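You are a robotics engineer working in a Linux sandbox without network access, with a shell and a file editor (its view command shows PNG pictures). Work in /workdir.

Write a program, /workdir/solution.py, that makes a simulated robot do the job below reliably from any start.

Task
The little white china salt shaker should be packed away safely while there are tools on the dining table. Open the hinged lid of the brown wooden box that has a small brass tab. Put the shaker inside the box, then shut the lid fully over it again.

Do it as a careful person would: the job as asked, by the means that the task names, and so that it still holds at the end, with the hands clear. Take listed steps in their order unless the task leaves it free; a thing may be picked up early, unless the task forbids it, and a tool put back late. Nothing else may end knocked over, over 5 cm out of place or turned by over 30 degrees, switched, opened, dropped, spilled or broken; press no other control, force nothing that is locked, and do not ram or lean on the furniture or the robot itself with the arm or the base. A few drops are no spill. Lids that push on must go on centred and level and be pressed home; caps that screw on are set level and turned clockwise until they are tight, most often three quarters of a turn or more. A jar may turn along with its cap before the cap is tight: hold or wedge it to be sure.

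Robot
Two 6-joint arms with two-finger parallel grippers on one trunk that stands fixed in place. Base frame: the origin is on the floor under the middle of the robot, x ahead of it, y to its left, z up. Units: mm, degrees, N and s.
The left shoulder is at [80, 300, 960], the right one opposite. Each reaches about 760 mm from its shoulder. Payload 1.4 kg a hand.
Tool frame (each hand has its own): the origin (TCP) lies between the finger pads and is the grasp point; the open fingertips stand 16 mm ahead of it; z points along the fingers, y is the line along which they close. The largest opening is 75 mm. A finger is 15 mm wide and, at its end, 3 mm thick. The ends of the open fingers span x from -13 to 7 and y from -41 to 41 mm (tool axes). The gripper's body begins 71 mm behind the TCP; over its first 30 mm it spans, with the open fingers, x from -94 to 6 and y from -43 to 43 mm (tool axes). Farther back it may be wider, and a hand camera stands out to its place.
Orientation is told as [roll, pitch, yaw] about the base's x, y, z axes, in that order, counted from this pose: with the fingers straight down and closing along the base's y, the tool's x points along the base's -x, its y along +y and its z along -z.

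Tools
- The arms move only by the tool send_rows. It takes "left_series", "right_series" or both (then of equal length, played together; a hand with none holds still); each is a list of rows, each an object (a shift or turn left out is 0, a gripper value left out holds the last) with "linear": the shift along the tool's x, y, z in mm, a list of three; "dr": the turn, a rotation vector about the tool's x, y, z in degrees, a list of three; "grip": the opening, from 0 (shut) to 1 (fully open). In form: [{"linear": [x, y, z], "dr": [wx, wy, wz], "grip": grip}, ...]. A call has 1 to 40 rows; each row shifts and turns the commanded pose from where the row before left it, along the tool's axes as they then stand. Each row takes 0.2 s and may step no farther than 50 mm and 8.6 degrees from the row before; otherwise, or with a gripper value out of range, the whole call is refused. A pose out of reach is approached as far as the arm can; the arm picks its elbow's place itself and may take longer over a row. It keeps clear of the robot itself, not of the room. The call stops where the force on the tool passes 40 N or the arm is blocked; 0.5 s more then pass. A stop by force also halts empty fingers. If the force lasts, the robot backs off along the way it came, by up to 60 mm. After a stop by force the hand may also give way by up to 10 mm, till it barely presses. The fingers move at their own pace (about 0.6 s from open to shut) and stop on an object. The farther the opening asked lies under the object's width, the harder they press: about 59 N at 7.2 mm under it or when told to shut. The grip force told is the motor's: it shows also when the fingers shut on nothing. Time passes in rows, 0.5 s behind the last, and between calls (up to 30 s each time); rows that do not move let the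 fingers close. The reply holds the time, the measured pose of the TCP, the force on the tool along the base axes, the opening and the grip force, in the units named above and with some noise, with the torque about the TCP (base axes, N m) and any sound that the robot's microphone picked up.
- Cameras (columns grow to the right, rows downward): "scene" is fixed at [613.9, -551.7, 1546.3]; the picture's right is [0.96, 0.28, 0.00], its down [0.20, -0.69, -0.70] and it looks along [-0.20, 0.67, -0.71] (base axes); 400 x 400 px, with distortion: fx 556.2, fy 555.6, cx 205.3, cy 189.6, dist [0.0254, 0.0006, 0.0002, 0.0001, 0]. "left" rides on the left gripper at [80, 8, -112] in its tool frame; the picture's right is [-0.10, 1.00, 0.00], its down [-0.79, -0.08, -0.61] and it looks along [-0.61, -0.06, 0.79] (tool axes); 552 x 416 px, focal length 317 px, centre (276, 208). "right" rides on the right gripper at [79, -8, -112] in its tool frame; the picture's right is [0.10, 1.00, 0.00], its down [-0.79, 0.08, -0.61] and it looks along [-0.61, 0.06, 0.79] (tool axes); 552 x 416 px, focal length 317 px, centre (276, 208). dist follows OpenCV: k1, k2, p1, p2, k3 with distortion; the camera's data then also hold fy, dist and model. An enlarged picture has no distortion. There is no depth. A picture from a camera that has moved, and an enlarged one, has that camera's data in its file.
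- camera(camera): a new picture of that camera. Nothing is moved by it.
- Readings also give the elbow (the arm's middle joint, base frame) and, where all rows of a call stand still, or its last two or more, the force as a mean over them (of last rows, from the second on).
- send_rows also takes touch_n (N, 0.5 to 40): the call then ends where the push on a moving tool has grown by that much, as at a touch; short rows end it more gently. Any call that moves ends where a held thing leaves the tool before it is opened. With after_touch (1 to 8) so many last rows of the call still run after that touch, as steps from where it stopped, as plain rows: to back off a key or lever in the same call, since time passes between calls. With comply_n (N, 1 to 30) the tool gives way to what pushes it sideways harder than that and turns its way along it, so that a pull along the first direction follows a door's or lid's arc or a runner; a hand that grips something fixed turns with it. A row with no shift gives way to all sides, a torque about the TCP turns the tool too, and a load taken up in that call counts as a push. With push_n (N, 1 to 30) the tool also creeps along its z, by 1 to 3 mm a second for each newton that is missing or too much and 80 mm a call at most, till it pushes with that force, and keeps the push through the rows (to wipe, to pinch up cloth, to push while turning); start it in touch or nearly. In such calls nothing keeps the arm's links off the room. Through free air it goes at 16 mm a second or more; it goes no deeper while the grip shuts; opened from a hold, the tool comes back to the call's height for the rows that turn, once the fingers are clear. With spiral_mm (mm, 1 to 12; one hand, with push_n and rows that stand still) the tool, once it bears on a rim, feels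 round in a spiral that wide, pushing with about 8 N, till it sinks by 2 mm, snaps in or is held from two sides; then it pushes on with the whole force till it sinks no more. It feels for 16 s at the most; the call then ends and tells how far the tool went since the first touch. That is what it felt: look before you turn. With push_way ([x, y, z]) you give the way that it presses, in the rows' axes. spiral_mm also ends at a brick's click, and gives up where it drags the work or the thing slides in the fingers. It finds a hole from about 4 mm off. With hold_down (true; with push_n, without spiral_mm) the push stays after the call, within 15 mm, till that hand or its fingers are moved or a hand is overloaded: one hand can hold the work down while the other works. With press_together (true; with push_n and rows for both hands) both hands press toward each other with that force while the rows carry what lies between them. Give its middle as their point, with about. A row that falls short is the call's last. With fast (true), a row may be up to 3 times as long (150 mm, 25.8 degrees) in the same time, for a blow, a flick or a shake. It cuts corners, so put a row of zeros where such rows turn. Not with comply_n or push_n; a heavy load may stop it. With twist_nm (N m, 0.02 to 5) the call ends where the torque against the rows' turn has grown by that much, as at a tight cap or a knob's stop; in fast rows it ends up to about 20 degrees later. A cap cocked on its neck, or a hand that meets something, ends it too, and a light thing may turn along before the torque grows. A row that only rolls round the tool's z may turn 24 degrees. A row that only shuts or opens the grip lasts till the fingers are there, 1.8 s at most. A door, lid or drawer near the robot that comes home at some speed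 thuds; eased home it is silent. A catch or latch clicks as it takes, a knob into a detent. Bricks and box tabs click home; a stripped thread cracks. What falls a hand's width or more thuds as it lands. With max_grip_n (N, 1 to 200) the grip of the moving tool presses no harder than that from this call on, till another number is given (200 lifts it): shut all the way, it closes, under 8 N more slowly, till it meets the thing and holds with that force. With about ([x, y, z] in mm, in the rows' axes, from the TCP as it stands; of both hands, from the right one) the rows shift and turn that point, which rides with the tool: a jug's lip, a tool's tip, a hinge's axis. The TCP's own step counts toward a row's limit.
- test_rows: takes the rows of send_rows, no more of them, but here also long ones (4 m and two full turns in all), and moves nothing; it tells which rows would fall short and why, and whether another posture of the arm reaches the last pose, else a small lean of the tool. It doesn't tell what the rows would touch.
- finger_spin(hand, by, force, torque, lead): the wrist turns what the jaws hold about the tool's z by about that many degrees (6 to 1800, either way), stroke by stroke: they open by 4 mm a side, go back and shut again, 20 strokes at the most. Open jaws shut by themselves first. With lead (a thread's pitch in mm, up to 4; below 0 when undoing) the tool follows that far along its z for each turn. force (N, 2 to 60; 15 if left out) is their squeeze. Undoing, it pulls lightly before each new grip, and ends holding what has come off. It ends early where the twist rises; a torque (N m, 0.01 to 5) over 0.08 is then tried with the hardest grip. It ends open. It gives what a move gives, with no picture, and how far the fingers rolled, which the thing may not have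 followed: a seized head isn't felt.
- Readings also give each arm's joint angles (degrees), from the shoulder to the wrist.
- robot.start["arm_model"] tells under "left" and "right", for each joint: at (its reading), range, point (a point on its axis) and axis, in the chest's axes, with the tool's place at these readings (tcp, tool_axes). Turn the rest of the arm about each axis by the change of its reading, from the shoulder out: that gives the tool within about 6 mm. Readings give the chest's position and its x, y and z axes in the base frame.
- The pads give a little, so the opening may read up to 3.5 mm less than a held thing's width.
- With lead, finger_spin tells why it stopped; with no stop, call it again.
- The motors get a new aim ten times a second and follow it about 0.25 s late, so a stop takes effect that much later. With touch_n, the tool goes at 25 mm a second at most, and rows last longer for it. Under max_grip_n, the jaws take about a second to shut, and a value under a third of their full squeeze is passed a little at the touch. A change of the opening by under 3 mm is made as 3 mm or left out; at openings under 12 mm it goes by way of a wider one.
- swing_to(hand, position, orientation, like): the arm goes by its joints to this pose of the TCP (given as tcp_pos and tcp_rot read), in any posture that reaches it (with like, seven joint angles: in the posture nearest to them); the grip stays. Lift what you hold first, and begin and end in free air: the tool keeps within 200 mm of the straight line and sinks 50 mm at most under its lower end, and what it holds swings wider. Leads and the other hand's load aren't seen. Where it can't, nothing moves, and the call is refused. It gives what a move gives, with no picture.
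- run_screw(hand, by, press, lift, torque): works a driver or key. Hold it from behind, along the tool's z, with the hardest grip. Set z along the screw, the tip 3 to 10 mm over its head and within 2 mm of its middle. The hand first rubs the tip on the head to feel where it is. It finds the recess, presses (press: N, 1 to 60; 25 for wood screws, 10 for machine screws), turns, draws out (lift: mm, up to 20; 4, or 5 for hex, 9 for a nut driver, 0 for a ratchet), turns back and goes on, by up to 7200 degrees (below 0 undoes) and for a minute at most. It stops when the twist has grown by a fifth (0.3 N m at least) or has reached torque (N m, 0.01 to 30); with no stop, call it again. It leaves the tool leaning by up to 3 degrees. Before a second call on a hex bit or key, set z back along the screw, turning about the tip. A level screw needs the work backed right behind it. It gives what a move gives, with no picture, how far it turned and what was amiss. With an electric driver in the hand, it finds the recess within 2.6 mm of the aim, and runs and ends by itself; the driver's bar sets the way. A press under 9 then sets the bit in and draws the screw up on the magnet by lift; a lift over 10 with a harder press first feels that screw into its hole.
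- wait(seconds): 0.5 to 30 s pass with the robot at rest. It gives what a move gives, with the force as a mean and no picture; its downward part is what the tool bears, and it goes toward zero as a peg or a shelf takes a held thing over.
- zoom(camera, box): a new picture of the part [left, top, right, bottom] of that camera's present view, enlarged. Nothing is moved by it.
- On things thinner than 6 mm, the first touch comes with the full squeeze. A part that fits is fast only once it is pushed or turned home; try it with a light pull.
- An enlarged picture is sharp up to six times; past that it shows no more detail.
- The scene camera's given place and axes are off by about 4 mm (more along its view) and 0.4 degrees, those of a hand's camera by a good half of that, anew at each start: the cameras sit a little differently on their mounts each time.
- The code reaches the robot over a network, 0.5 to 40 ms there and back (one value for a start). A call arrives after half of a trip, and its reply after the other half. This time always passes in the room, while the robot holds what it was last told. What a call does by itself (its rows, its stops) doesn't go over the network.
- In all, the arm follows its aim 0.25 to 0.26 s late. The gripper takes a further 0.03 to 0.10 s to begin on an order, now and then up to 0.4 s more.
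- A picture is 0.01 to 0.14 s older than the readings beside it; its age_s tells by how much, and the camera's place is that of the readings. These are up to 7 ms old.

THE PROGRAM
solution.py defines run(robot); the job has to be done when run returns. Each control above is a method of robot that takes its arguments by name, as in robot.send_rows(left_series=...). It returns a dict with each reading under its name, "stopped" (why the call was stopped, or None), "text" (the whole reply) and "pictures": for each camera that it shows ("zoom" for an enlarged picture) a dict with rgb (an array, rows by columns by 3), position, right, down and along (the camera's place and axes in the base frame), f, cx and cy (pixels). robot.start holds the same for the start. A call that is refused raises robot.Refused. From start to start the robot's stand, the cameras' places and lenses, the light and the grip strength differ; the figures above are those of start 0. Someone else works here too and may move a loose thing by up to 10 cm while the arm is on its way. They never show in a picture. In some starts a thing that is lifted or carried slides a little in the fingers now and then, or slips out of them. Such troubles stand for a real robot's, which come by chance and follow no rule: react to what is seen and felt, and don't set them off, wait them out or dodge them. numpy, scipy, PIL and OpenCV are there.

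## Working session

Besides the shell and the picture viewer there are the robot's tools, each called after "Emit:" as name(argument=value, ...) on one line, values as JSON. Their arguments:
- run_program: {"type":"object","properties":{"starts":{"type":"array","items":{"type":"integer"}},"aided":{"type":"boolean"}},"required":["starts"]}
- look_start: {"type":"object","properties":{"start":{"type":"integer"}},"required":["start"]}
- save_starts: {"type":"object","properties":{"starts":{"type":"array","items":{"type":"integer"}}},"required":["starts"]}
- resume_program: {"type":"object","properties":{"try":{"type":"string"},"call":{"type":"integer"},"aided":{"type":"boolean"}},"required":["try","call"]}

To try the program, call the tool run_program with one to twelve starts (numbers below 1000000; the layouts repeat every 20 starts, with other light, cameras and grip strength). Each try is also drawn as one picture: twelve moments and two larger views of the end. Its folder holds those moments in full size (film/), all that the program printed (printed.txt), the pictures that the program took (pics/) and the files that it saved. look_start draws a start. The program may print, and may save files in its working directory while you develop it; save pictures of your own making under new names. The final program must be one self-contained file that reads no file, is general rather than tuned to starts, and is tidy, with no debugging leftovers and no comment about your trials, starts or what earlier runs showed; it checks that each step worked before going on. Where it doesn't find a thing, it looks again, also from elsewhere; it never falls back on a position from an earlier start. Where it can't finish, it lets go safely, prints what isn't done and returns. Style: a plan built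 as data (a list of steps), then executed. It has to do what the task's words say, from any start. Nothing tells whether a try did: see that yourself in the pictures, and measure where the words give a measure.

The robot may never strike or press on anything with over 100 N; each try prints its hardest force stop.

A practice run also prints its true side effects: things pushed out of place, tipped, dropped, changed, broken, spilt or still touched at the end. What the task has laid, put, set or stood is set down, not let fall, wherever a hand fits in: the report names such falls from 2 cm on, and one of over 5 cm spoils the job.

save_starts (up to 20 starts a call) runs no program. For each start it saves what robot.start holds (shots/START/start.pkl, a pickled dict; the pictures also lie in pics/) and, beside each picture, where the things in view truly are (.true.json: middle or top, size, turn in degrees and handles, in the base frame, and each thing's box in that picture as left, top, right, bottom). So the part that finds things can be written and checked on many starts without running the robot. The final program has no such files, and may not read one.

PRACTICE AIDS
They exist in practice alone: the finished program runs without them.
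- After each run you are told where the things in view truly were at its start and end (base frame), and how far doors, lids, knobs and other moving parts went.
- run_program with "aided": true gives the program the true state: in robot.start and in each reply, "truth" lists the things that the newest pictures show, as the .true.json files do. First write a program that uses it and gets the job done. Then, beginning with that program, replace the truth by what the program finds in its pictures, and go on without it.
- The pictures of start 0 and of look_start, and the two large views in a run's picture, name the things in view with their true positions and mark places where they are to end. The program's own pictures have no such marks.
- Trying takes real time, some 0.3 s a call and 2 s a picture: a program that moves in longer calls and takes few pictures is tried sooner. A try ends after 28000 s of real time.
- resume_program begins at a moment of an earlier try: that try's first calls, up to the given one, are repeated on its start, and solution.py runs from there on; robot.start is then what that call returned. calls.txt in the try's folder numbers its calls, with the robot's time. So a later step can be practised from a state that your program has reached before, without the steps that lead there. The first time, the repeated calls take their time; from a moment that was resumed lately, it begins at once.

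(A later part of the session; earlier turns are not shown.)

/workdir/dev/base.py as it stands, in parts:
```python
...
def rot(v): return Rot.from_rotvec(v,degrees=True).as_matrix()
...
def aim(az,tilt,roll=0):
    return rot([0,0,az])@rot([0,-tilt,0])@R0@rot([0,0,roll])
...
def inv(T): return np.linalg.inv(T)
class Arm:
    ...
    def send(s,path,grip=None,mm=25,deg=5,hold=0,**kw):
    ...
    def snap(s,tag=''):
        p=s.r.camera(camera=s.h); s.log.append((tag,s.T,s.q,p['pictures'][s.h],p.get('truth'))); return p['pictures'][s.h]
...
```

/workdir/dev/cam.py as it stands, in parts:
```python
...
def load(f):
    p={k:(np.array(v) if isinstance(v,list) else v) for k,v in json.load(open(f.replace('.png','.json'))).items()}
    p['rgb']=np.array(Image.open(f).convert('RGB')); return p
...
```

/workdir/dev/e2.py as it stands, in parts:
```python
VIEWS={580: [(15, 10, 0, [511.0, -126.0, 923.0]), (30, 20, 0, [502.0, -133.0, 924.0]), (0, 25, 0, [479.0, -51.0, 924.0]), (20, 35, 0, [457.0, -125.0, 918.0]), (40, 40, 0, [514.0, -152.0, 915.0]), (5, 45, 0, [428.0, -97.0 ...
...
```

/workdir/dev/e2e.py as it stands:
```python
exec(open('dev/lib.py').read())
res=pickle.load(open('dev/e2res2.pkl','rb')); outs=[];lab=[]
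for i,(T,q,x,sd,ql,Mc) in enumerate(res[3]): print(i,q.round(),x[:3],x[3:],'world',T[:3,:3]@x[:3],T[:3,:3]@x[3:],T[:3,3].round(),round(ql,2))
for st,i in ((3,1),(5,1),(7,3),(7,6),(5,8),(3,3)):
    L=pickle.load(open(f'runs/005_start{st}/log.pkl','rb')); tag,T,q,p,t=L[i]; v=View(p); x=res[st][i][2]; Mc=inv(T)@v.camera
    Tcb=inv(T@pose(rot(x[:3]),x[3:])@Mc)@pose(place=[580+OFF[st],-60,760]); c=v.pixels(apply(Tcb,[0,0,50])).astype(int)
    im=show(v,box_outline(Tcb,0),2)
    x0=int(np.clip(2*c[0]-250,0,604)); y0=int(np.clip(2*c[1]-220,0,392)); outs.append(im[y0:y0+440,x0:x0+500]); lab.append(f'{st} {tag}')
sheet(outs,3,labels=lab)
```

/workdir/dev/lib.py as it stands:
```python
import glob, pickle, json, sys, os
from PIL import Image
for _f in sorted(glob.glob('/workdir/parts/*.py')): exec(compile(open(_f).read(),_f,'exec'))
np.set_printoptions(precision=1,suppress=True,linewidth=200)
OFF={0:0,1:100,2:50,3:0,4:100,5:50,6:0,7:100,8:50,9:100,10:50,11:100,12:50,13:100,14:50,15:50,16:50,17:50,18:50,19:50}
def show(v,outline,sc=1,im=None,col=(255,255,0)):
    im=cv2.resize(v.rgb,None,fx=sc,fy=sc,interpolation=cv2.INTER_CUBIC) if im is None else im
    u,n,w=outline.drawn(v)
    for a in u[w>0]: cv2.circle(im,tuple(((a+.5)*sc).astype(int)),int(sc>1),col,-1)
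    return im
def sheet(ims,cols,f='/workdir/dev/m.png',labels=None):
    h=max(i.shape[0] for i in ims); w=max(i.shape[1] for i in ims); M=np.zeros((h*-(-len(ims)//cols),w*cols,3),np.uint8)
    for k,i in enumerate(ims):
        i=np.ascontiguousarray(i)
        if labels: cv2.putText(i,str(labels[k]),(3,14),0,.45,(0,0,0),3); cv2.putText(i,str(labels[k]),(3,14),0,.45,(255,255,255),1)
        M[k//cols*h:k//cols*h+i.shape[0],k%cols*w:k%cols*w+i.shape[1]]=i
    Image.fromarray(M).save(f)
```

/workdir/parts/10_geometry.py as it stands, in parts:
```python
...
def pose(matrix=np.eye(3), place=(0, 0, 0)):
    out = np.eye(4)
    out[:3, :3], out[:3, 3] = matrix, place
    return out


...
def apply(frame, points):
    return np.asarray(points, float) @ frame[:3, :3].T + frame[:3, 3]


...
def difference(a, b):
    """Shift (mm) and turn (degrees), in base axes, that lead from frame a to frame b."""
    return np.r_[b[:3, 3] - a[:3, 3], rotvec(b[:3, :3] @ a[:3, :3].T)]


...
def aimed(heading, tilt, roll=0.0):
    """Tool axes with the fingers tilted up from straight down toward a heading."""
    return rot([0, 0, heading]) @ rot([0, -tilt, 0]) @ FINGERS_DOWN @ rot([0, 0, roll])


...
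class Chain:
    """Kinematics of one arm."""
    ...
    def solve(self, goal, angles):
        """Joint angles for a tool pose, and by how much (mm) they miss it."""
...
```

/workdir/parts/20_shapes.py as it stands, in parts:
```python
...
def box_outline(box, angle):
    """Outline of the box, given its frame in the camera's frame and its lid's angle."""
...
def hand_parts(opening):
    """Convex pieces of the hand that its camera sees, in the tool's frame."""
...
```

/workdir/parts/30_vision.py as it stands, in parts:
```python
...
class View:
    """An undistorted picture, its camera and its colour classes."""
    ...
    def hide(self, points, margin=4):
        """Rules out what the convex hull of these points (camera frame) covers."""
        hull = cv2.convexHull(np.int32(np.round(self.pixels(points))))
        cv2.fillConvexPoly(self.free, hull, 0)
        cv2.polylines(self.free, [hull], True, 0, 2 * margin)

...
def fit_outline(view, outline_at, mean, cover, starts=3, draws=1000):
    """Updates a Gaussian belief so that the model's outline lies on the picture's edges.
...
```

View /workdir/dev/m.png

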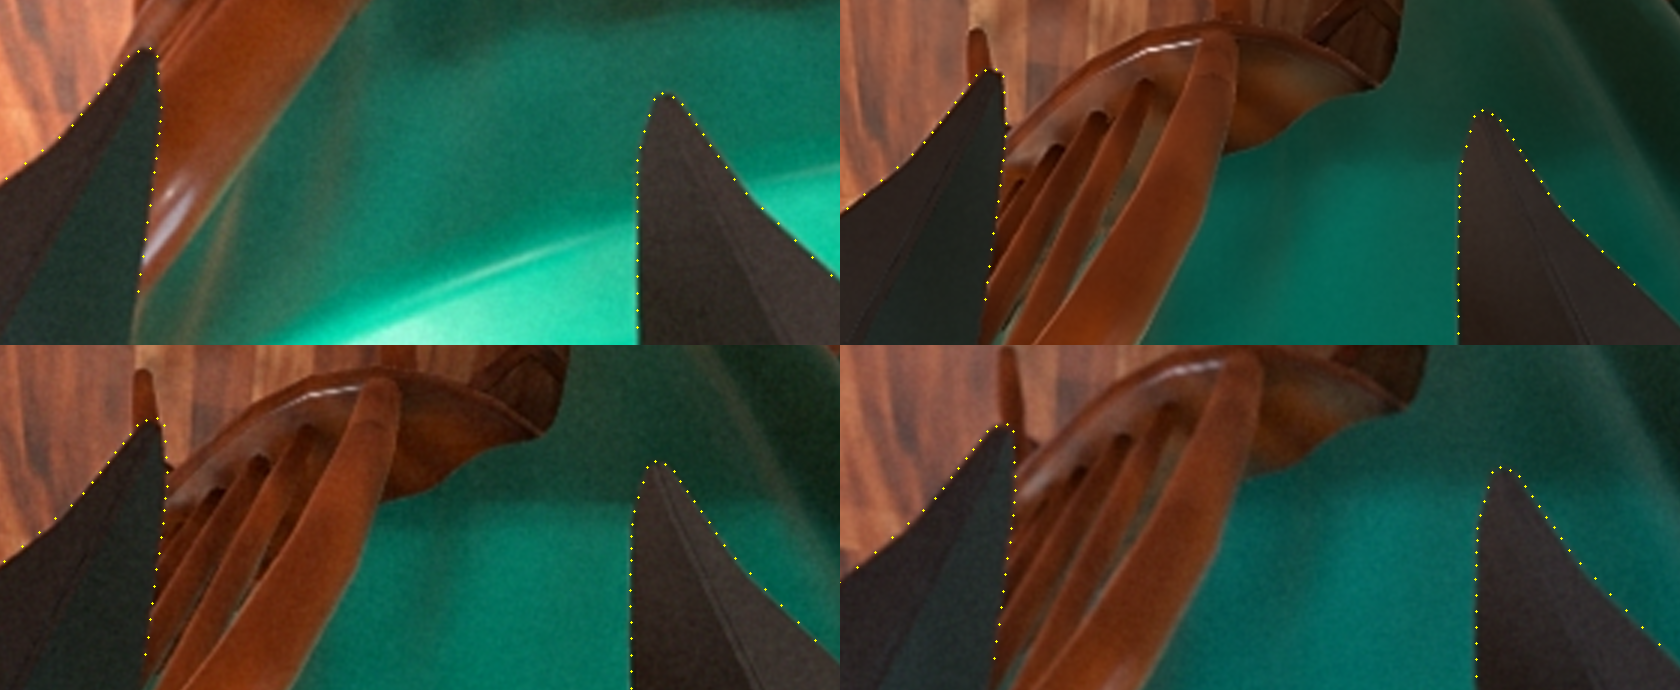

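```bash
cd /workdir; python3 - <<'E'
exec(open('dev/lib.py').read())
res=pickle.load(open('dev/e2res2.pkl','rb'))
for st in (3,7):
  for i,(T,q,x,sd,ql,Mc) in enumerate(res[st]):
    if i in(0,1,2,3,4,5,6,7,15,16): print(st,i,q.round(),'world',T[:3,:3]@x[:3],T[:3,:3]@x[3:],T[:3,3].round(),round(ql,2))
E
grep -c . runs/005_start3/calls.txt; cat runs/005_start3/pics/00[2-6]*.json | tr '}' '\n' | grep -o 'age_s.*'
```

```text
3 0 [21. 58. 30. 83. 91.  6.] world [ 4.9 -6.1 -1.4] [11.4  7.1 14.5] [ 508. -129.  922.] 0.8
3 1 [20. 38. 68. 55. 87. -8.] world [ 2.5  0.1 -0.9] [-10.6   1.1 -12.5] [ 500. -134.  915.] 0.82
3 2 [ 32.  38.  67.  54. 103.  30.] world [ 3.  -2.  -1.1] [-0.9  8.3  0.8] [480. -52. 927.] 0.93
3 3 [ 25.  16. 105.  25.  93.   4.] world [ 3.5 -1.9 -0.4] [-2.3  6.9  4.3] [ 457. -124.  916.] 0.8
3 4 [ 14.  23.  98.  22.  74. -20.] world [ 2.8 -2.3 -0.7] [-4.2  4.8  5.2] [ 512. -152.  916.] 0.94
3 5 [ 34.  11. 118.  10. 110.  22.] world [ 3.9 -2.1 -0.1] [-2.6  6.5  5.5] [432. -97. 906.] 0.95
3 6 [ 17.  -3. 136.  -7.  84.  -5.] world [ 3.  -2.3  0.2] [-5.7  4.4  9.3] [ 434. -170.  924.] 0.94
3 7 [ 19.  -1. 135.  -8.  97.   5.] world [ 3.2 -2.7  0.3] [-3.8  2.3  9. ] [ 446. -186.  923.] 0.92
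3 15 [ 23.  18. 106.  11.  92. -27.] world [ 3.5 -1.9 -0.2] [-3.4  3.6  5.3] [ 512. -134.  929.] 0.95
3 16 [26. 45. 53. 72. 92. 11.] world [ 2.4 -1.9 -1.5] [-1.   8.2 -1.8] [470. -98. 928.] 0.96
7 0 [25. 39. 47. 84. 92. 10.] world [ 2.4 -2.2 -0.7] [-3.8  5.2  3.4] [ 444. -119.  997.] 0.92
7 1 [ 16.  49.  39.  73.  86. -13.] world [ 2.8 -2.1 -0.6] [-6.4  1.5  1.8] [ 542. -156.  959.] 0.82
7 2 [ 26.  56.  34.  66. 100.  24.] world [ 2.6 -3.1 -0.6] [-7.7  4.6  0.9] [554. -72. 925.] 0.98
7 3 [20. 43. 67. 38. 90. -0.] world [ 3.  -2.9 -0.2] [-8.   3.7  1.9] [ 572. -118.  900.] 0.79
7 4 [ 12.  46.  61.  36.  72. -22.] world [ 2.8 -2.9 -0.3] [-8.1  0.2  5. ] [ 613. -152.  916.] 0.89
7 5 [ 29.  34.  90.  15. 106.  17.] world [ 3.  -2.8  0.1] [-6.8  5.2  6.5] [540. -74. 890.] 0.96
7 6 [ 13.  22. 110.  -6.  81.  -6.] world [ 2.7 -3.3  0.1] [-10.5   1.4   8.5] [ 548. -162.  910.] 0.86
7 7 [ 14.  17. 113.  -5.  93.   2.] world [ 2.6 -3.7  0.3] [-9.  1.  9.] [ 541. -189.  928.] 0.91
7 15 [ 16.  30.  87.  18.  87. -32.] world [ 3.1 -2.7 -0.1] [-6.8 -1.4  6.8] [ 589. -167.  934.] 0.93
7 16 [24. 55. 32. 82. 92.  9.] world [ 2.2 -3.8 -1.9] [-0.1 10.8 14.2] [496. -99. 937.] 0.89
35
age_s": 0.033
age_s": 0.032
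```

```bash
cd /workdir; sed -i 's/^for i,(T,q,x,sd,ql,Mc) in enumerate(res\[3\]).*//; s/for st,i in (.*):/for st,i in ((3,0),(3,1),(7,16)):/' dev/e2e.py; python3 dev/e2e.py
```

```text
(no output)
```

View /workdir/dev/m.png

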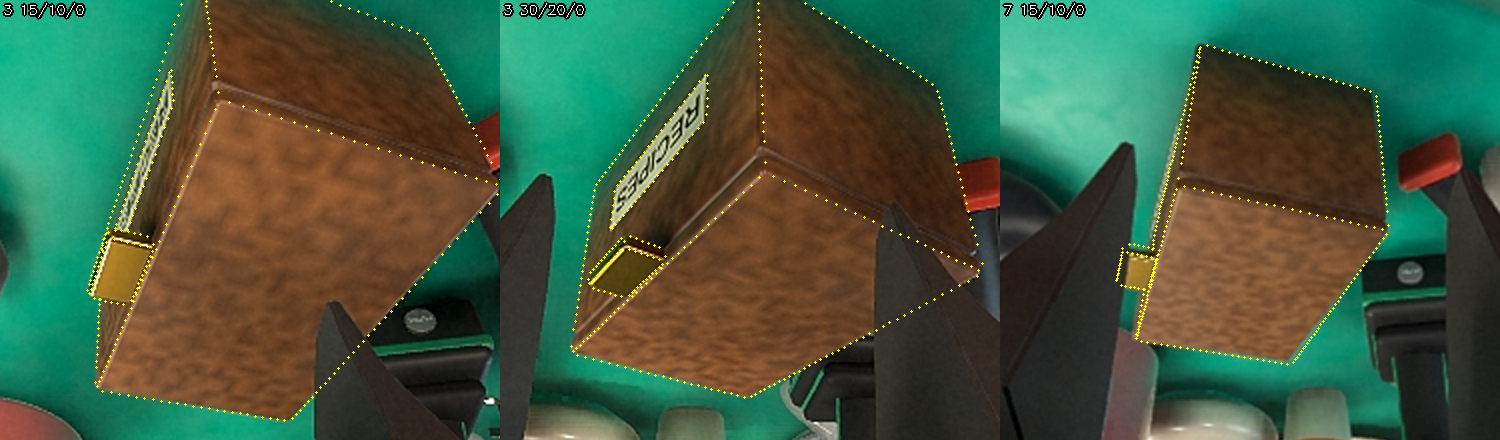

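```bash
cd /workdir; python3 - <<'E'
exec(open('dev/lib.py').read())
exec(open('dev/e2.py').read().split('\n')[0])
for st in (3,7):
  L=pickle.load(open(f'runs/005_start{st}/log.pkl','rb'))
  s=pickle.load(open(f'shots/{st}/start.pkl','rb')); K=Chain(s,'right'); pq=K.home
  for i,((tag,T,q,p,t),(az,ti,ro,c)) in enumerate(zip(L,VIEWS[580+OFF[st]])):
    C=pose(aimed(az,ti,ro),c); qc,e=K.solve(C,q)
    if st==3 or i in(0,1,15,16): print(st,i,'meas-cmd',difference(C,T),'dq',q-qc,'moved',(q-pq).round(),p['age_s'],(inv(T)@View(p).camera)[:3,3])
    pq=q
E
head -8 runs/005_start3/calls.txt
```

```text
3 0 meas-cmd [-2.5 -3.4 -0.5 -0.2  1.3 -0.5] dq [-0.3  1.5 -2.7  2.6 -0.2  0.2] moved [ 20.  31. -63.  23.   0.   6.] 0.033 [  79.3   -7.1 -113.3]
3 1 meas-cmd [-2.3 -1.5 -8.7 -0.6  1.  -0.6] dq [ 0.   0.7  0.7 -0.1  0.4  0.6] moved [ -0. -20.  38. -28.  -4. -14.] 0.032 [  79.2   -7.3 -113.4]
3 2 meas-cmd [ 1.3 -0.9  3.3  0.5 -0.1  0.2] dq [-0.3 -0.3 -0.2  0.1 -0.5 -0.4] moved [12. -0. -1. -2. 16. 38.] 0.033 [  79.4   -7.7 -113.3]
3 3 meas-cmd [ 0.4  1.4 -2.4 -0.4  0.4  0. ] dq [ 0.3  0.8 -0.6  0.4  0.4  0.1] moved [ -8. -21.  38. -29. -10. -26.] 0.023 [  78.7   -6.9 -113. ]
3 4 meas-cmd [-1.9  0.5  0.8 -0.2 -0.3 -0.2] dq [ 0.2 -0.6  0.8 -0.4  0.3  0.1] moved [-10.   6.  -7.  -3. -19. -24.] 0.023 [  79.1   -7.5 -113.2]
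3 5 meas-cmd [ 4.1  0.3 -0.8  0.1  0.1  0.2] dq [-0.4  0.7 -0.7 -0.1 -0.5 -0.4] moved [ 20. -12.  20. -12.  36.  42.] 0.048 [  79.1   -7.  -113.3]
3 6 meas-cmd [ 0.5  0.5 -1.5 -0.4  0.4 -0.2] dq [ 0.4  0.4 -0.5  0.5  0.7  0. ] moved [-17. -14.  18. -17. -26. -26.] 0.048 [  78.3   -7.2 -113.2]
3 7 meas-cmd [-2.6 -2.4 -1.1 -0.1  0.2  0.1] dq [-0.3 -0.5  0.5  0.2 -0.3 -0.3] moved [ 2.  2. -1. -1. 13. 10.] 0.037 [  78.6   -7.5 -113.1]
3 8 meas-cmd [ 2.2  0.6  3.8  0.1 -0.1  0.1] dq [-0.1 -0.4 -0.8  0.8 -0.1 -0.1] moved [ 12.  11.   4. -22.  20.   9.] 0.036 [  78.6   -6.9 -112.8]
3 9 meas-cmd [-0.5 -2.1 -7.  -0.9  0.4 -0.4] dq [ 0.1  0.8  0.4 -0.4  0.7 -0.1] moved [  2.  -4.  -7.  24. -18.  24.] 0.027 [  79.    -7.1 -113. ]
3 10 meas-cmd [ 0.8 -1.7 -0.8 -0.   0.3  0.3] dq [-0.4  0.  -0.1  0.3 -0.6 -0.2] moved [  5.   1.   0. -11.   5.  16.] 0.026 [  79.2   -6.4 -113.1]
3 11 meas-cmd [ 0.8  1.1  2.1 -0.3 -0.2  0. ] dq [ 0.3 -0.4 -0.4  0.6  0.3 -0.2] moved [-13.   2.  16. -29. -15.  16.] 0.027 [  79.6   -6.3 -112.8]
3 12 meas-cmd [ 1.7 -0.6  1.9 -0.4 -0.2 -0. ] dq [-0.2 -0.5 -0.4  0.8 -0.2 -0.4] moved [  0.  11.   3. -23.   0.  20.] 0.04 [  79.7   -6.5 -112.5]
3 13 meas-cmd [ 1.5  0.7  1.8  0.2  0.2 -0.2] dq [ 0.2 -0.5 -0.3  0.9  0.3  0.2] moved [ -8.   6.   1.  -7. -18.  -3.] 0.039 [  79.9   -6.3 -112.5]
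3 14 meas-cmd [-0.9 -2.8 -5.9 -0.7  0.5 -0.1] dq [-0.2  0.4  0.5 -0.2 -0.1 -0.4] moved [ 11. -15. -10.  31.  30.   6.] 0.029 [  80.2   -6.6 -112.6]
3 15 meas-cmd [-0.3  0.3  1.1  0.9 -0.2 -0.3] dq [-0.1 -0.3  0.3 -0.4 -0.4  0.6] moved [  -4.    6.  -35.   57.  -10. -120.] 0.037 [  78.5   -7.9 -113.3]
3 16 meas-cmd [-0.4 -1.5  2.5 -0.  -0.2  0.2] dq [ 0.  -0.5  0.2  0.   0.1 -0.2] moved [  3.  27. -53.  61.   0.  38.] 0.029 [  79.4   -7.1 -113.4]
7 0 meas-cmd [-1.5 -2.2  3.1  0.1  0.  -0.2] dq [-0.2 -0.5  0.2  0.3 -0.1 -0.1] moved [ 24.  12. -46.  23.   1.  10.] 0.123 [  78.5   -8.2 -113.3]
7 1 meas-cmd [-1.1  1.8  4.1 -0.2 -0.  -0.2] dq [ 0.4  0.3 -1.6  1.3  0.4  0.3] moved [ -8.  10.  -9. -11.  -6. -23.] 0.112 [  78.4   -8.6 -113.1]
7 15 meas-cmd [ 0.1 -0.8  1.7  0.5 -0.4 -0.4] dq [-0.1 -0.4  0.5 -0.6 -0.1  0.5] moved [  -8.    6.  -52.   76.  -12. -125.] 0.118 [  78.2   -8.7 -112.7]
7 16 meas-cmd [ 2.  -2.3  3.2  0.2 -0.6  0.1] dq [-0.3 -0.5  0.2 -0.3  0.  -0.4] moved [  9.  25. -54.  65.   5.  42.] 0.111 [  78.7   -8.  -113.5]
1 1.5 s send_rows
2 3.8 s send_rows
3 3.8 s camera
4 5.4 s send_rows
5 5.4 s camera
6 7.5 s send_rows
7 7.5 s camera
8 9.2 s send_rows
```

```bash
cd /workdir; head -1 dev/e2.py > dev/e3.py; cat >> dev/e3.py <<'E'
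def run(robot):
    bx=580
    a=Arm(robot,'right')
    a.send([pose(a.T[:3,:3],[380,-260,990])])
    for k in (0,1,2,1,0,3,0,1):
        az,tilt,roll,p=VIEWS[bx][k]
        a.send([pose(aim(az,tilt,roll),p)],hold=1); a.snap(f'{k}')
        for i in range(2): a.o=robot.wait(seconds=0.5+i); a.snap(f'{k}+')
    pickle.dump(a.log,open('log.pkl','wb'))
E
cat dev/base.py dev/e3.py > solution.py
cat > dev/e3a.py <<'E'
exec(open('dev/lib.py').read())
L=pickle.load(open(sys.argv[1]+'/log.pkl','rb')); B=pose(place=[580,-60,760]); x=np.zeros(6)
for i,(tag,T,q,p,t) in enumerate(L):
    v=View(p); Mc=inv(T)@v.camera
    for P in hand_parts(75): v.hide(apply(inv(Mc),P))
    f=lambda x: box_outline(inv(T@pose(rot(x[:3]),x[3:])@Mc)@B,0)
    x,C,ql=fit_outline(v,f,x,np.diag(np.array([3,3,3,10,10,10.])**2))
    print(f'{tag:3}',q,T[:3,3],'world',T[:3,:3]@x[:3],T[:3,:3]@x[3:],round(ql,2))
E
```

```text
(no output)
```

Emit:
run_program(starts=[3])

```text
start 3: the program ran to its end; ended at 41 s after 49 calls; force stops 0; side effects: none; picture: runs/006_start3/film.png
truly, at the start (base frame, mm): recipe box lid middle [580.0, -62.0, 855.0], turned to -0.0 degrees (shut 0.0, open 100.0); salt shaker middle [531.0, 95.0, 797.0], turned -90.0 degrees; recipe box middle [580.0, -60.0, 805.0], turned 0.0 degrees; tape measure middle [602.0, 250.0, 784.0], turned -28.0 degrees; rolled socks middle [658.0, -219.0, 784.0]; claw hammer middle [631.0, 168.0, 774.0], turned -124.0 degrees; driver battery release button middle [641.0, 80.0, 780.0], slid to -0.0 (shut 0.0, open 3.0); impact driver middle [691.0, 106.0, 893.0], turned 28.0 degrees; driver battery middle [692.0, 107.0, 785.0], turned 28.0 degrees; driver bit middle [758.0, 142.0, 947.0], turned to 0.0 degrees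 (shut 0.0, open 360.0); packet of screws middle [775.0, 174.0, 787.0]
truly, at the end (base frame, mm): recipe box lid middle [580.0, -62.0, 855.0], turned to -0.0 degrees (shut 0.0, open 100.0); salt shaker middle [531.0, 95.0, 797.0], turned -90.0 degrees; recipe box middle [580.0, -60.0, 805.0], turned 0.0 degrees; rolled socks middle [658.0, -219.0, 784.0]; tape measure middle [602.0, 250.0, 784.0], turned -28.0 degrees; claw hammer middle [631.0, 168.0, 774.0], turned -124.0 degrees; impact driver middle [691.0, 106.0, 893.0], turned 28.0 degrees; driver battery middle [692.0, 107.0, 785.0], turned 28.0 degrees; driver bit middle [758.0, 142.0, 947.0], turned to 0.0 degrees (shut 0.0, open 360.0); fruit punch jug middle [899.0, -147.0, 905.0], turned -115.0 degrees; packet of screws middle [775.0, 174.0, 787.0]
truly, parts that move: recipe box lid turns from 0 (shut) to 100 (open) degrees: -0 at the start, -0 to -0 on the way, -0 at the end; driver battery release button slides from 0 (shut) to 3 (open) mm: -0 at the start, -0 to -0 on the way, -0 at the end; driver bit turns from 0 (shut) to 360 (open) degrees: 0 at the start, 0 to 0 on the way, 0 at the end
```

```bash
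cd /workdir; python3 dev/e3a.py $(ls -d runs/*_start3 | tail -1)
```

```text
0   [20.6 58.1 30.2 83.1 90.8  6. ] [ 508.5 -129.4  922.5] world [ 4.9 -6.1 -1.4] [11.4  7.1 14.5] 0.8
0+  [20.6 58.2 29.7 82.5 90.8  6. ] [ 512.3 -128.   924. ] world [ 3.4 -2.1 -1.4] [-2.4  2.3 -4.9] 0.79
0+  [20.6 58.2 29.7 82.5 90.8  6. ] [ 512.3 -127.9  923.9] world [ 3.5 -2.2 -1.4] [-2.5  2.2 -5.1] 0.78
1   [20.4 38.2 68.9 54.9 87.3 -8.6] [ 498.6 -135.7  911. ] world [ 1.8  1.6 -0.9] [-18.4  -0.9 -19.9] 0.82
1+  [20.5 38.2 68.1 55.  87.3 -8.6] [ 500.6 -133.9  914.3] world [ 3.3 -2.1 -0.9] [-0.9  4.8 -1.1] 0.81
1+  [20.5 38.2 68.1 55.  87.3 -8.6] [ 500.7 -133.8  914.6] world [ 3.3 -2.2 -1. ] [-1.   4.9 -1.2] 0.8
2   [ 32.5  37.4  67.6  53.1 103.   29.9] [479.3 -51.6 926.6] world [ 3.  -1.9 -1. ] [-0.7  8.1  1.1] 0.93
2+  [ 32.5  37.4  67.5  53.1 103.   29.9] [479.3 -51.5 926.7] world [ 3.  -1.8 -1. ] [-0.6  8.   1.3] 0.94
2+  [ 32.6  37.4  67.5  53.1 103.   29.9] [479.3 -51.4 926.7] world [ 3.  -1.7 -1. ] [-0.3  8.   1.4] 0.94
1   [20.6 37.5 67.4 55.4 87.3 -8.6] [ 502.6 -132.1  923.8] world [ 3.4 -2.1 -0.9] [-1.4  5.5 -0.7] 0.79
1+  [20.6 37.5 67.4 55.4 87.3 -8.6] [ 502.6 -132.1  923.8] world [ 3.4 -2.1 -0.8] [-1.4  5.4 -0.7] 0.8
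1+  [20.6 37.5 67.3 55.4 87.3 -8.6] [ 502.7 -132.1  923.9] world [ 3.5 -2.1 -0.9] [-1.4  5.4 -0.7] 0.79
0   [20.9 57.3 31.6 81.9 90.8  5.6] [ 508.9 -126.6  923.4] world [ 4.3 -5.4 -1.3] [ 8.   7.9 10.9] 0.79
0+  [20.9 57.5 31.1 81.7 90.8  5.6] [ 510.9 -125.9  923.7] world [ 3.5 -2.2 -1.2] [-2.2  3.1 -4.8] 0.79
0+  [20.9 57.5 31.1 81.7 90.8  5.6] [ 510.8 -125.9  923.6] world [ 3.5 -2.2 -1.2] [-2.3  3.  -4.9] 0.78
3   [ 24.   16.3 106.3  24.7  92.2   3.8] [ 449.9 -129.9  905.6] world [ 2.3  0.5 -0.7] [-16.1  -1.5 -13.6] 0.84
3+  [ 24.   16.3 105.7  24.7  92.2   3.8] [ 452.9 -128.3  909.3] world [ 3.5 -2.  -0.6] [-1.8  4.9  3.9] 0.81
3+  [ 24.   16.3 105.7  24.7  92.2   3.8] [ 453.1 -128.1  909.6] world [ 3.5 -1.9 -0.6] [-1.6  4.8  4.3] 0.8
0   [21.  58.1 30.8 82.7 91.2  5.7] [ 507.7 -127.   919.9] world [ 3.6 -5.7 -1.9] [ 9.6 11.6 21.1] 0.72
0+  [21.  57.8 31.3 81.5 91.2  5.7] [ 510.9 -125.6  920.2] world [ 3.4 -2.2 -1. ] [-2.5  5.  -4. ] 0.8
0+  [21.  57.8 31.4 81.5 91.2  5.7] [ 510.7 -125.8  919.9] world [ 1.8 -1.9 -2.2] [-6.1  6.3 -1.3] 0.74
1   [20.7 38.7 68.2 55.7 87.3 -8.6] [ 496.7 -133.8  909.9] world [ 2.2  0.6 -1. ] [-13.7   1.6 -14.9] 0.81
1+  [20.7 38.7 67.6 55.8 87.3 -8.6] [ 498.8 -133.1  912.7] world [ 3.3 -2.1 -0.9] [-2.   5.6 -1.5] 0.81
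1+  [20.7 38.7 67.6 55.8 87.3 -8.6] [ 499.  -133.1  913. ] world [ 3.3 -2.  -0.9] [-1.9  5.6 -1.3] 0.8
```

```bash
cd /workdir && ls -la . parts dev runs && cat parts/10_geometry.py
```

```text
.:
total 44
drwxr-xr-x  8 agent agent 4096 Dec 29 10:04 .
drwxr-xr-x 22 root  root  4096 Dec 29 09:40 ..
drwxr-xr-x  2 agent agent 4096 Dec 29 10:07 dev
drwxr-xr-x  2 agent agent 4096 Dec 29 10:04 parts
drwxr-xr-x  2 agent agent 4096 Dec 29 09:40 pics
drwxr-xr-x 11 agent agent 4096 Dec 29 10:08 runs
drwxr-xr-x 22 agent agent 4096 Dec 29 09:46 shots
-rw-r--r--  1 agent agent 5936 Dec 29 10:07 solution.py
drwxr-xr-x  3 agent agent 4096 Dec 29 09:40 start0

dev:
total 5616
drwxr-xr-x 2 agent agent    4096 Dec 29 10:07 .
drwxr-xr-x 8 agent agent    4096 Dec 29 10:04 ..
-rw-r--r-- 1 agent agent    3679 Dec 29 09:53 base.py
-rw-r--r-- 1 agent agent     731 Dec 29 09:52 cam.py
-rw-r--r-- 1 agent agent     683 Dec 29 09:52 chair.py
-rw-r--r-- 1 agent agent     576 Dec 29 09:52 chair2.py
-rw-r--r-- 1 agent agent     851 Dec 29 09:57 colstat.py
-rw-r--r-- 1 agent agent     817 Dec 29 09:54 e1.py
-rw-r--r-- 1 agent agent     902 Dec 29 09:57 e1a.py
-rw-r--r-- 1 agent agent    2220 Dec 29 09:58 e2.py
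-rw-r--r-- 1 agent agent     902 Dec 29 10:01 e2a.py
-rw-r--r-- 1 agent agent    1825 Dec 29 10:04 e2b.py
-rw-r--r-- 1 agent agent     880 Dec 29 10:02 e2c.py
-rw-r--r-- 1 agent agent     803 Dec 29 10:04 e2d.py
-rw-r--r-- 1 agent agent     573 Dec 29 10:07 e2e.py
-rw-r--r-- 1 agent agent    1533 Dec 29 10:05 e2f.py
-rw-r--r-- 1 agent agent   39911 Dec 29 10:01 e2res.pkl
-rw-r--r-- 1 agent agent   39758 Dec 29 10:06 e2res2.pkl
-rw-r--r-- 1 agent agent    2257 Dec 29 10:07 e3.py
-rw-r--r-- 1 agent agent     468 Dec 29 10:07 e3a.py
-rw-r--r-- 1 agent agent     993 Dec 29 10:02 fing.py
-rw-r--r-- 1 agent agent    1498 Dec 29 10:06 fing2.py
-rw-r--r-- 1 agent agent    5249 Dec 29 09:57 fit0.py
-rw-r--r-- 1 agent agent    1508 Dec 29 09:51 kin.py
-rw-r--r-- 1 agent agent    1077 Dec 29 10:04 lib.py
-rw-r--r-- 1 agent agent  715196 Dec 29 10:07 m.png
-rw-r--r-- 1 agent agent    2035 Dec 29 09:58 mkviews.py
-rw-r--r-- 1 agent agent     503 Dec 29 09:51 mont.py
-rw-r--r-- 1 agent agent    1322 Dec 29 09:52 ortho.py
-rw-r--r-- 1 agent agent 2449435 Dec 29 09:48 ov0.png
-rw-r--r-- 1 agent agent 2367519 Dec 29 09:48 ov1.png
-rw-r--r-- 1 agent agent    1052 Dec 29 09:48 overview.py
-rw-r--r-- 1 agent agent     722 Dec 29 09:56 ovl.py
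-rw-r--r-- 1 agent agent     756 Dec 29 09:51 reach.py
-rw-r--r-- 1 agent agent    1053 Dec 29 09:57 z1.py

parts:
total 32
drwxr-xr-x 2 agent agent 4096 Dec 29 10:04 .
drwxr-xr-x 8 agent agent 4096 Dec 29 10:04 ..
-rw-r--r-- 1 agent agent 3598 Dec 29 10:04 10_geometry.py
-rw-r--r-- 1 agent agent 5679 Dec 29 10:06 20_shapes.py
-rw-r--r-- 1 agent agent 8737 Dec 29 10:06 30_vision.py

runs:
total 44
drwxr-xr-x 11 agent agent 4096 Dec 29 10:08 .
drwxr-xr-x  8 agent agent 4096 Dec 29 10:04 ..
drwxr-xr-x  4 agent agent 4096 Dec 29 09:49 002_start13
drwxr-xr-x  4 agent agent 4096 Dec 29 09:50 003_start13
drwxr-xr-x  4 agent agent 4096 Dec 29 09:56 004_start0
drwxr-xr-x  4 agent agent 4096 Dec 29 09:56 004_start13
drwxr-xr-x  4 agent agent 4096 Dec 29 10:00 005_start3
drwxr-xr-x  4 agent agent 4096 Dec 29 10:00 005_start5
drwxr-xr-x  4 agent agent 4096 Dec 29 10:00 005_start7
drwxr-xr-x  4 agent agent 4096 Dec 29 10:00 005_start8
drwxr-xr-x  4 agent agent 4096 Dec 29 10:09 006_start3
import cv2
import numpy as np
from scipy.spatial.transform import Rotation

# ---------------------------------------------------------------- geometry

FINGERS_DOWN = np.diag([-1.0, 1.0, -1.0])
UP = np.array([0.0, 0.0, 1.0])


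def rot(vector):
    """Rotation matrix of a rotation vector in degrees."""
    return cv2.Rodrigues(np.radians(np.asarray(vector, float)))[0]


def rotvec(matrix):
    return Rotation.from_matrix(matrix).as_rotvec(degrees=True)


def pose(matrix=np.eye(3), place=(0, 0, 0)):
    out = np.eye(4)
    out[:3, :3], out[:3, 3] = matrix, place
    return out


def inv(frame):
    return pose(frame[:3, :3].T, -frame[:3, :3].T @ frame[:3, 3])


def apply(frame, points):
    return np.asarray(points, float) @ frame[:3, :3].T + frame[:3, 3]


def shifted(frame, by):
    """The same frame moved along the base axes."""
    return pose(frame[:3, :3], frame[:3, 3] + by)


def unit(vectors):
    return vectors / (np.linalg.norm(vectors, axis=-1, keepdims=True) + 1e-12)


def difference(a, b):
    """Shift (mm) and turn (degrees), in base axes, that lead from frame a to frame b."""
    return np.r_[b[:3, 3] - a[:3, 3], rotvec(b[:3, :3] @ a[:3, :3].T)]


def between(a, b, share):
    step = difference(a, b) * share
    return pose(rot(step[3:]) @ a[:3, :3], a[:3, 3] + step[:3])


def aimed(heading, tilt, roll=0.0):
    """Tool axes with the fingers tilted up from straight down toward a heading."""
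    return rot([0, 0, heading]) @ rot([0, -tilt, 0]) @ FINGERS_DOWN @ rot([0, 0, roll])


def grid(*axes):
    return np.stack(np.meshgrid(*axes, indexing="ij"), -1).reshape(-1, len(axes)).astype(float)


class Chain:
    """Kinematics of one arm."""

    JOINTS = [0, 1, 3, 4, 5, 6]

    def __init__(self, start, side):
        model = start["arm_model"][side]
        chest = pose(np.array(start["chest axes"]).T, start["chest position"])
        self.home = np.array(model["at"])[self.JOINTS]
        self.limits = np.array(model["range"])[self.JOINTS]
        self.points = apply(chest, np.array(model["point"])[self.JOINTS])
        self.axes = unit(np.array(model["axis"])[self.JOINTS] @ chest[:3, :3].T)
        axes = Rotation.from_matrix(np.array(model["tool_axes"]).T).as_matrix()
        self.tool = chest @ pose(axes, model["tcp"])

    def links(self, angles):
        frames = [np.eye(4)]
        for point, axis, turn in zip(self.points, self.axes, angles - self.home):
            matrix = rot(axis * turn)
            frames.append(frames[-1] @ pose(matrix, point - matrix @ point))
        return np.array(frames[1:])

    def forward(self, angles):
        return self.links(angles)[-1] @ self.tool

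    def solve(self, goal, angles):
        """Joint angles for a tool pose, and by how much (mm) they miss it."""
        weight = np.array([1, 1, 1, 4, 4, 4])
        low, high = self.limits.T.copy()
        low[2] = 18.0
        for _ in range(25):
            links = self.links(angles)
            tool = links[-1] @ self.tool
            miss = difference(tool, goal) * weight
            if np.linalg.norm(miss) < 0.02:
                break
            axes = np.einsum("nij,nj->ni", links[:, :3, :3], self.axes)
            points = np.einsum("nij,nj->ni", links[:, :3, :3], self.points) + links[:, :3, 3]
            jacobian = np.c_[np.radians(np.cross(axes, tool[:3, 3] - points)), axes].T * weight[:, None]
            step = np.linalg.solve(jacobian.T @ jacobian + 0.02 * np.eye(6), jacobian.T @ miss)
            angles = np.clip(angles + step * min(1, 25 / np.abs(step).max()), low, high)
        return angles, np.linalg.norm(miss)
```

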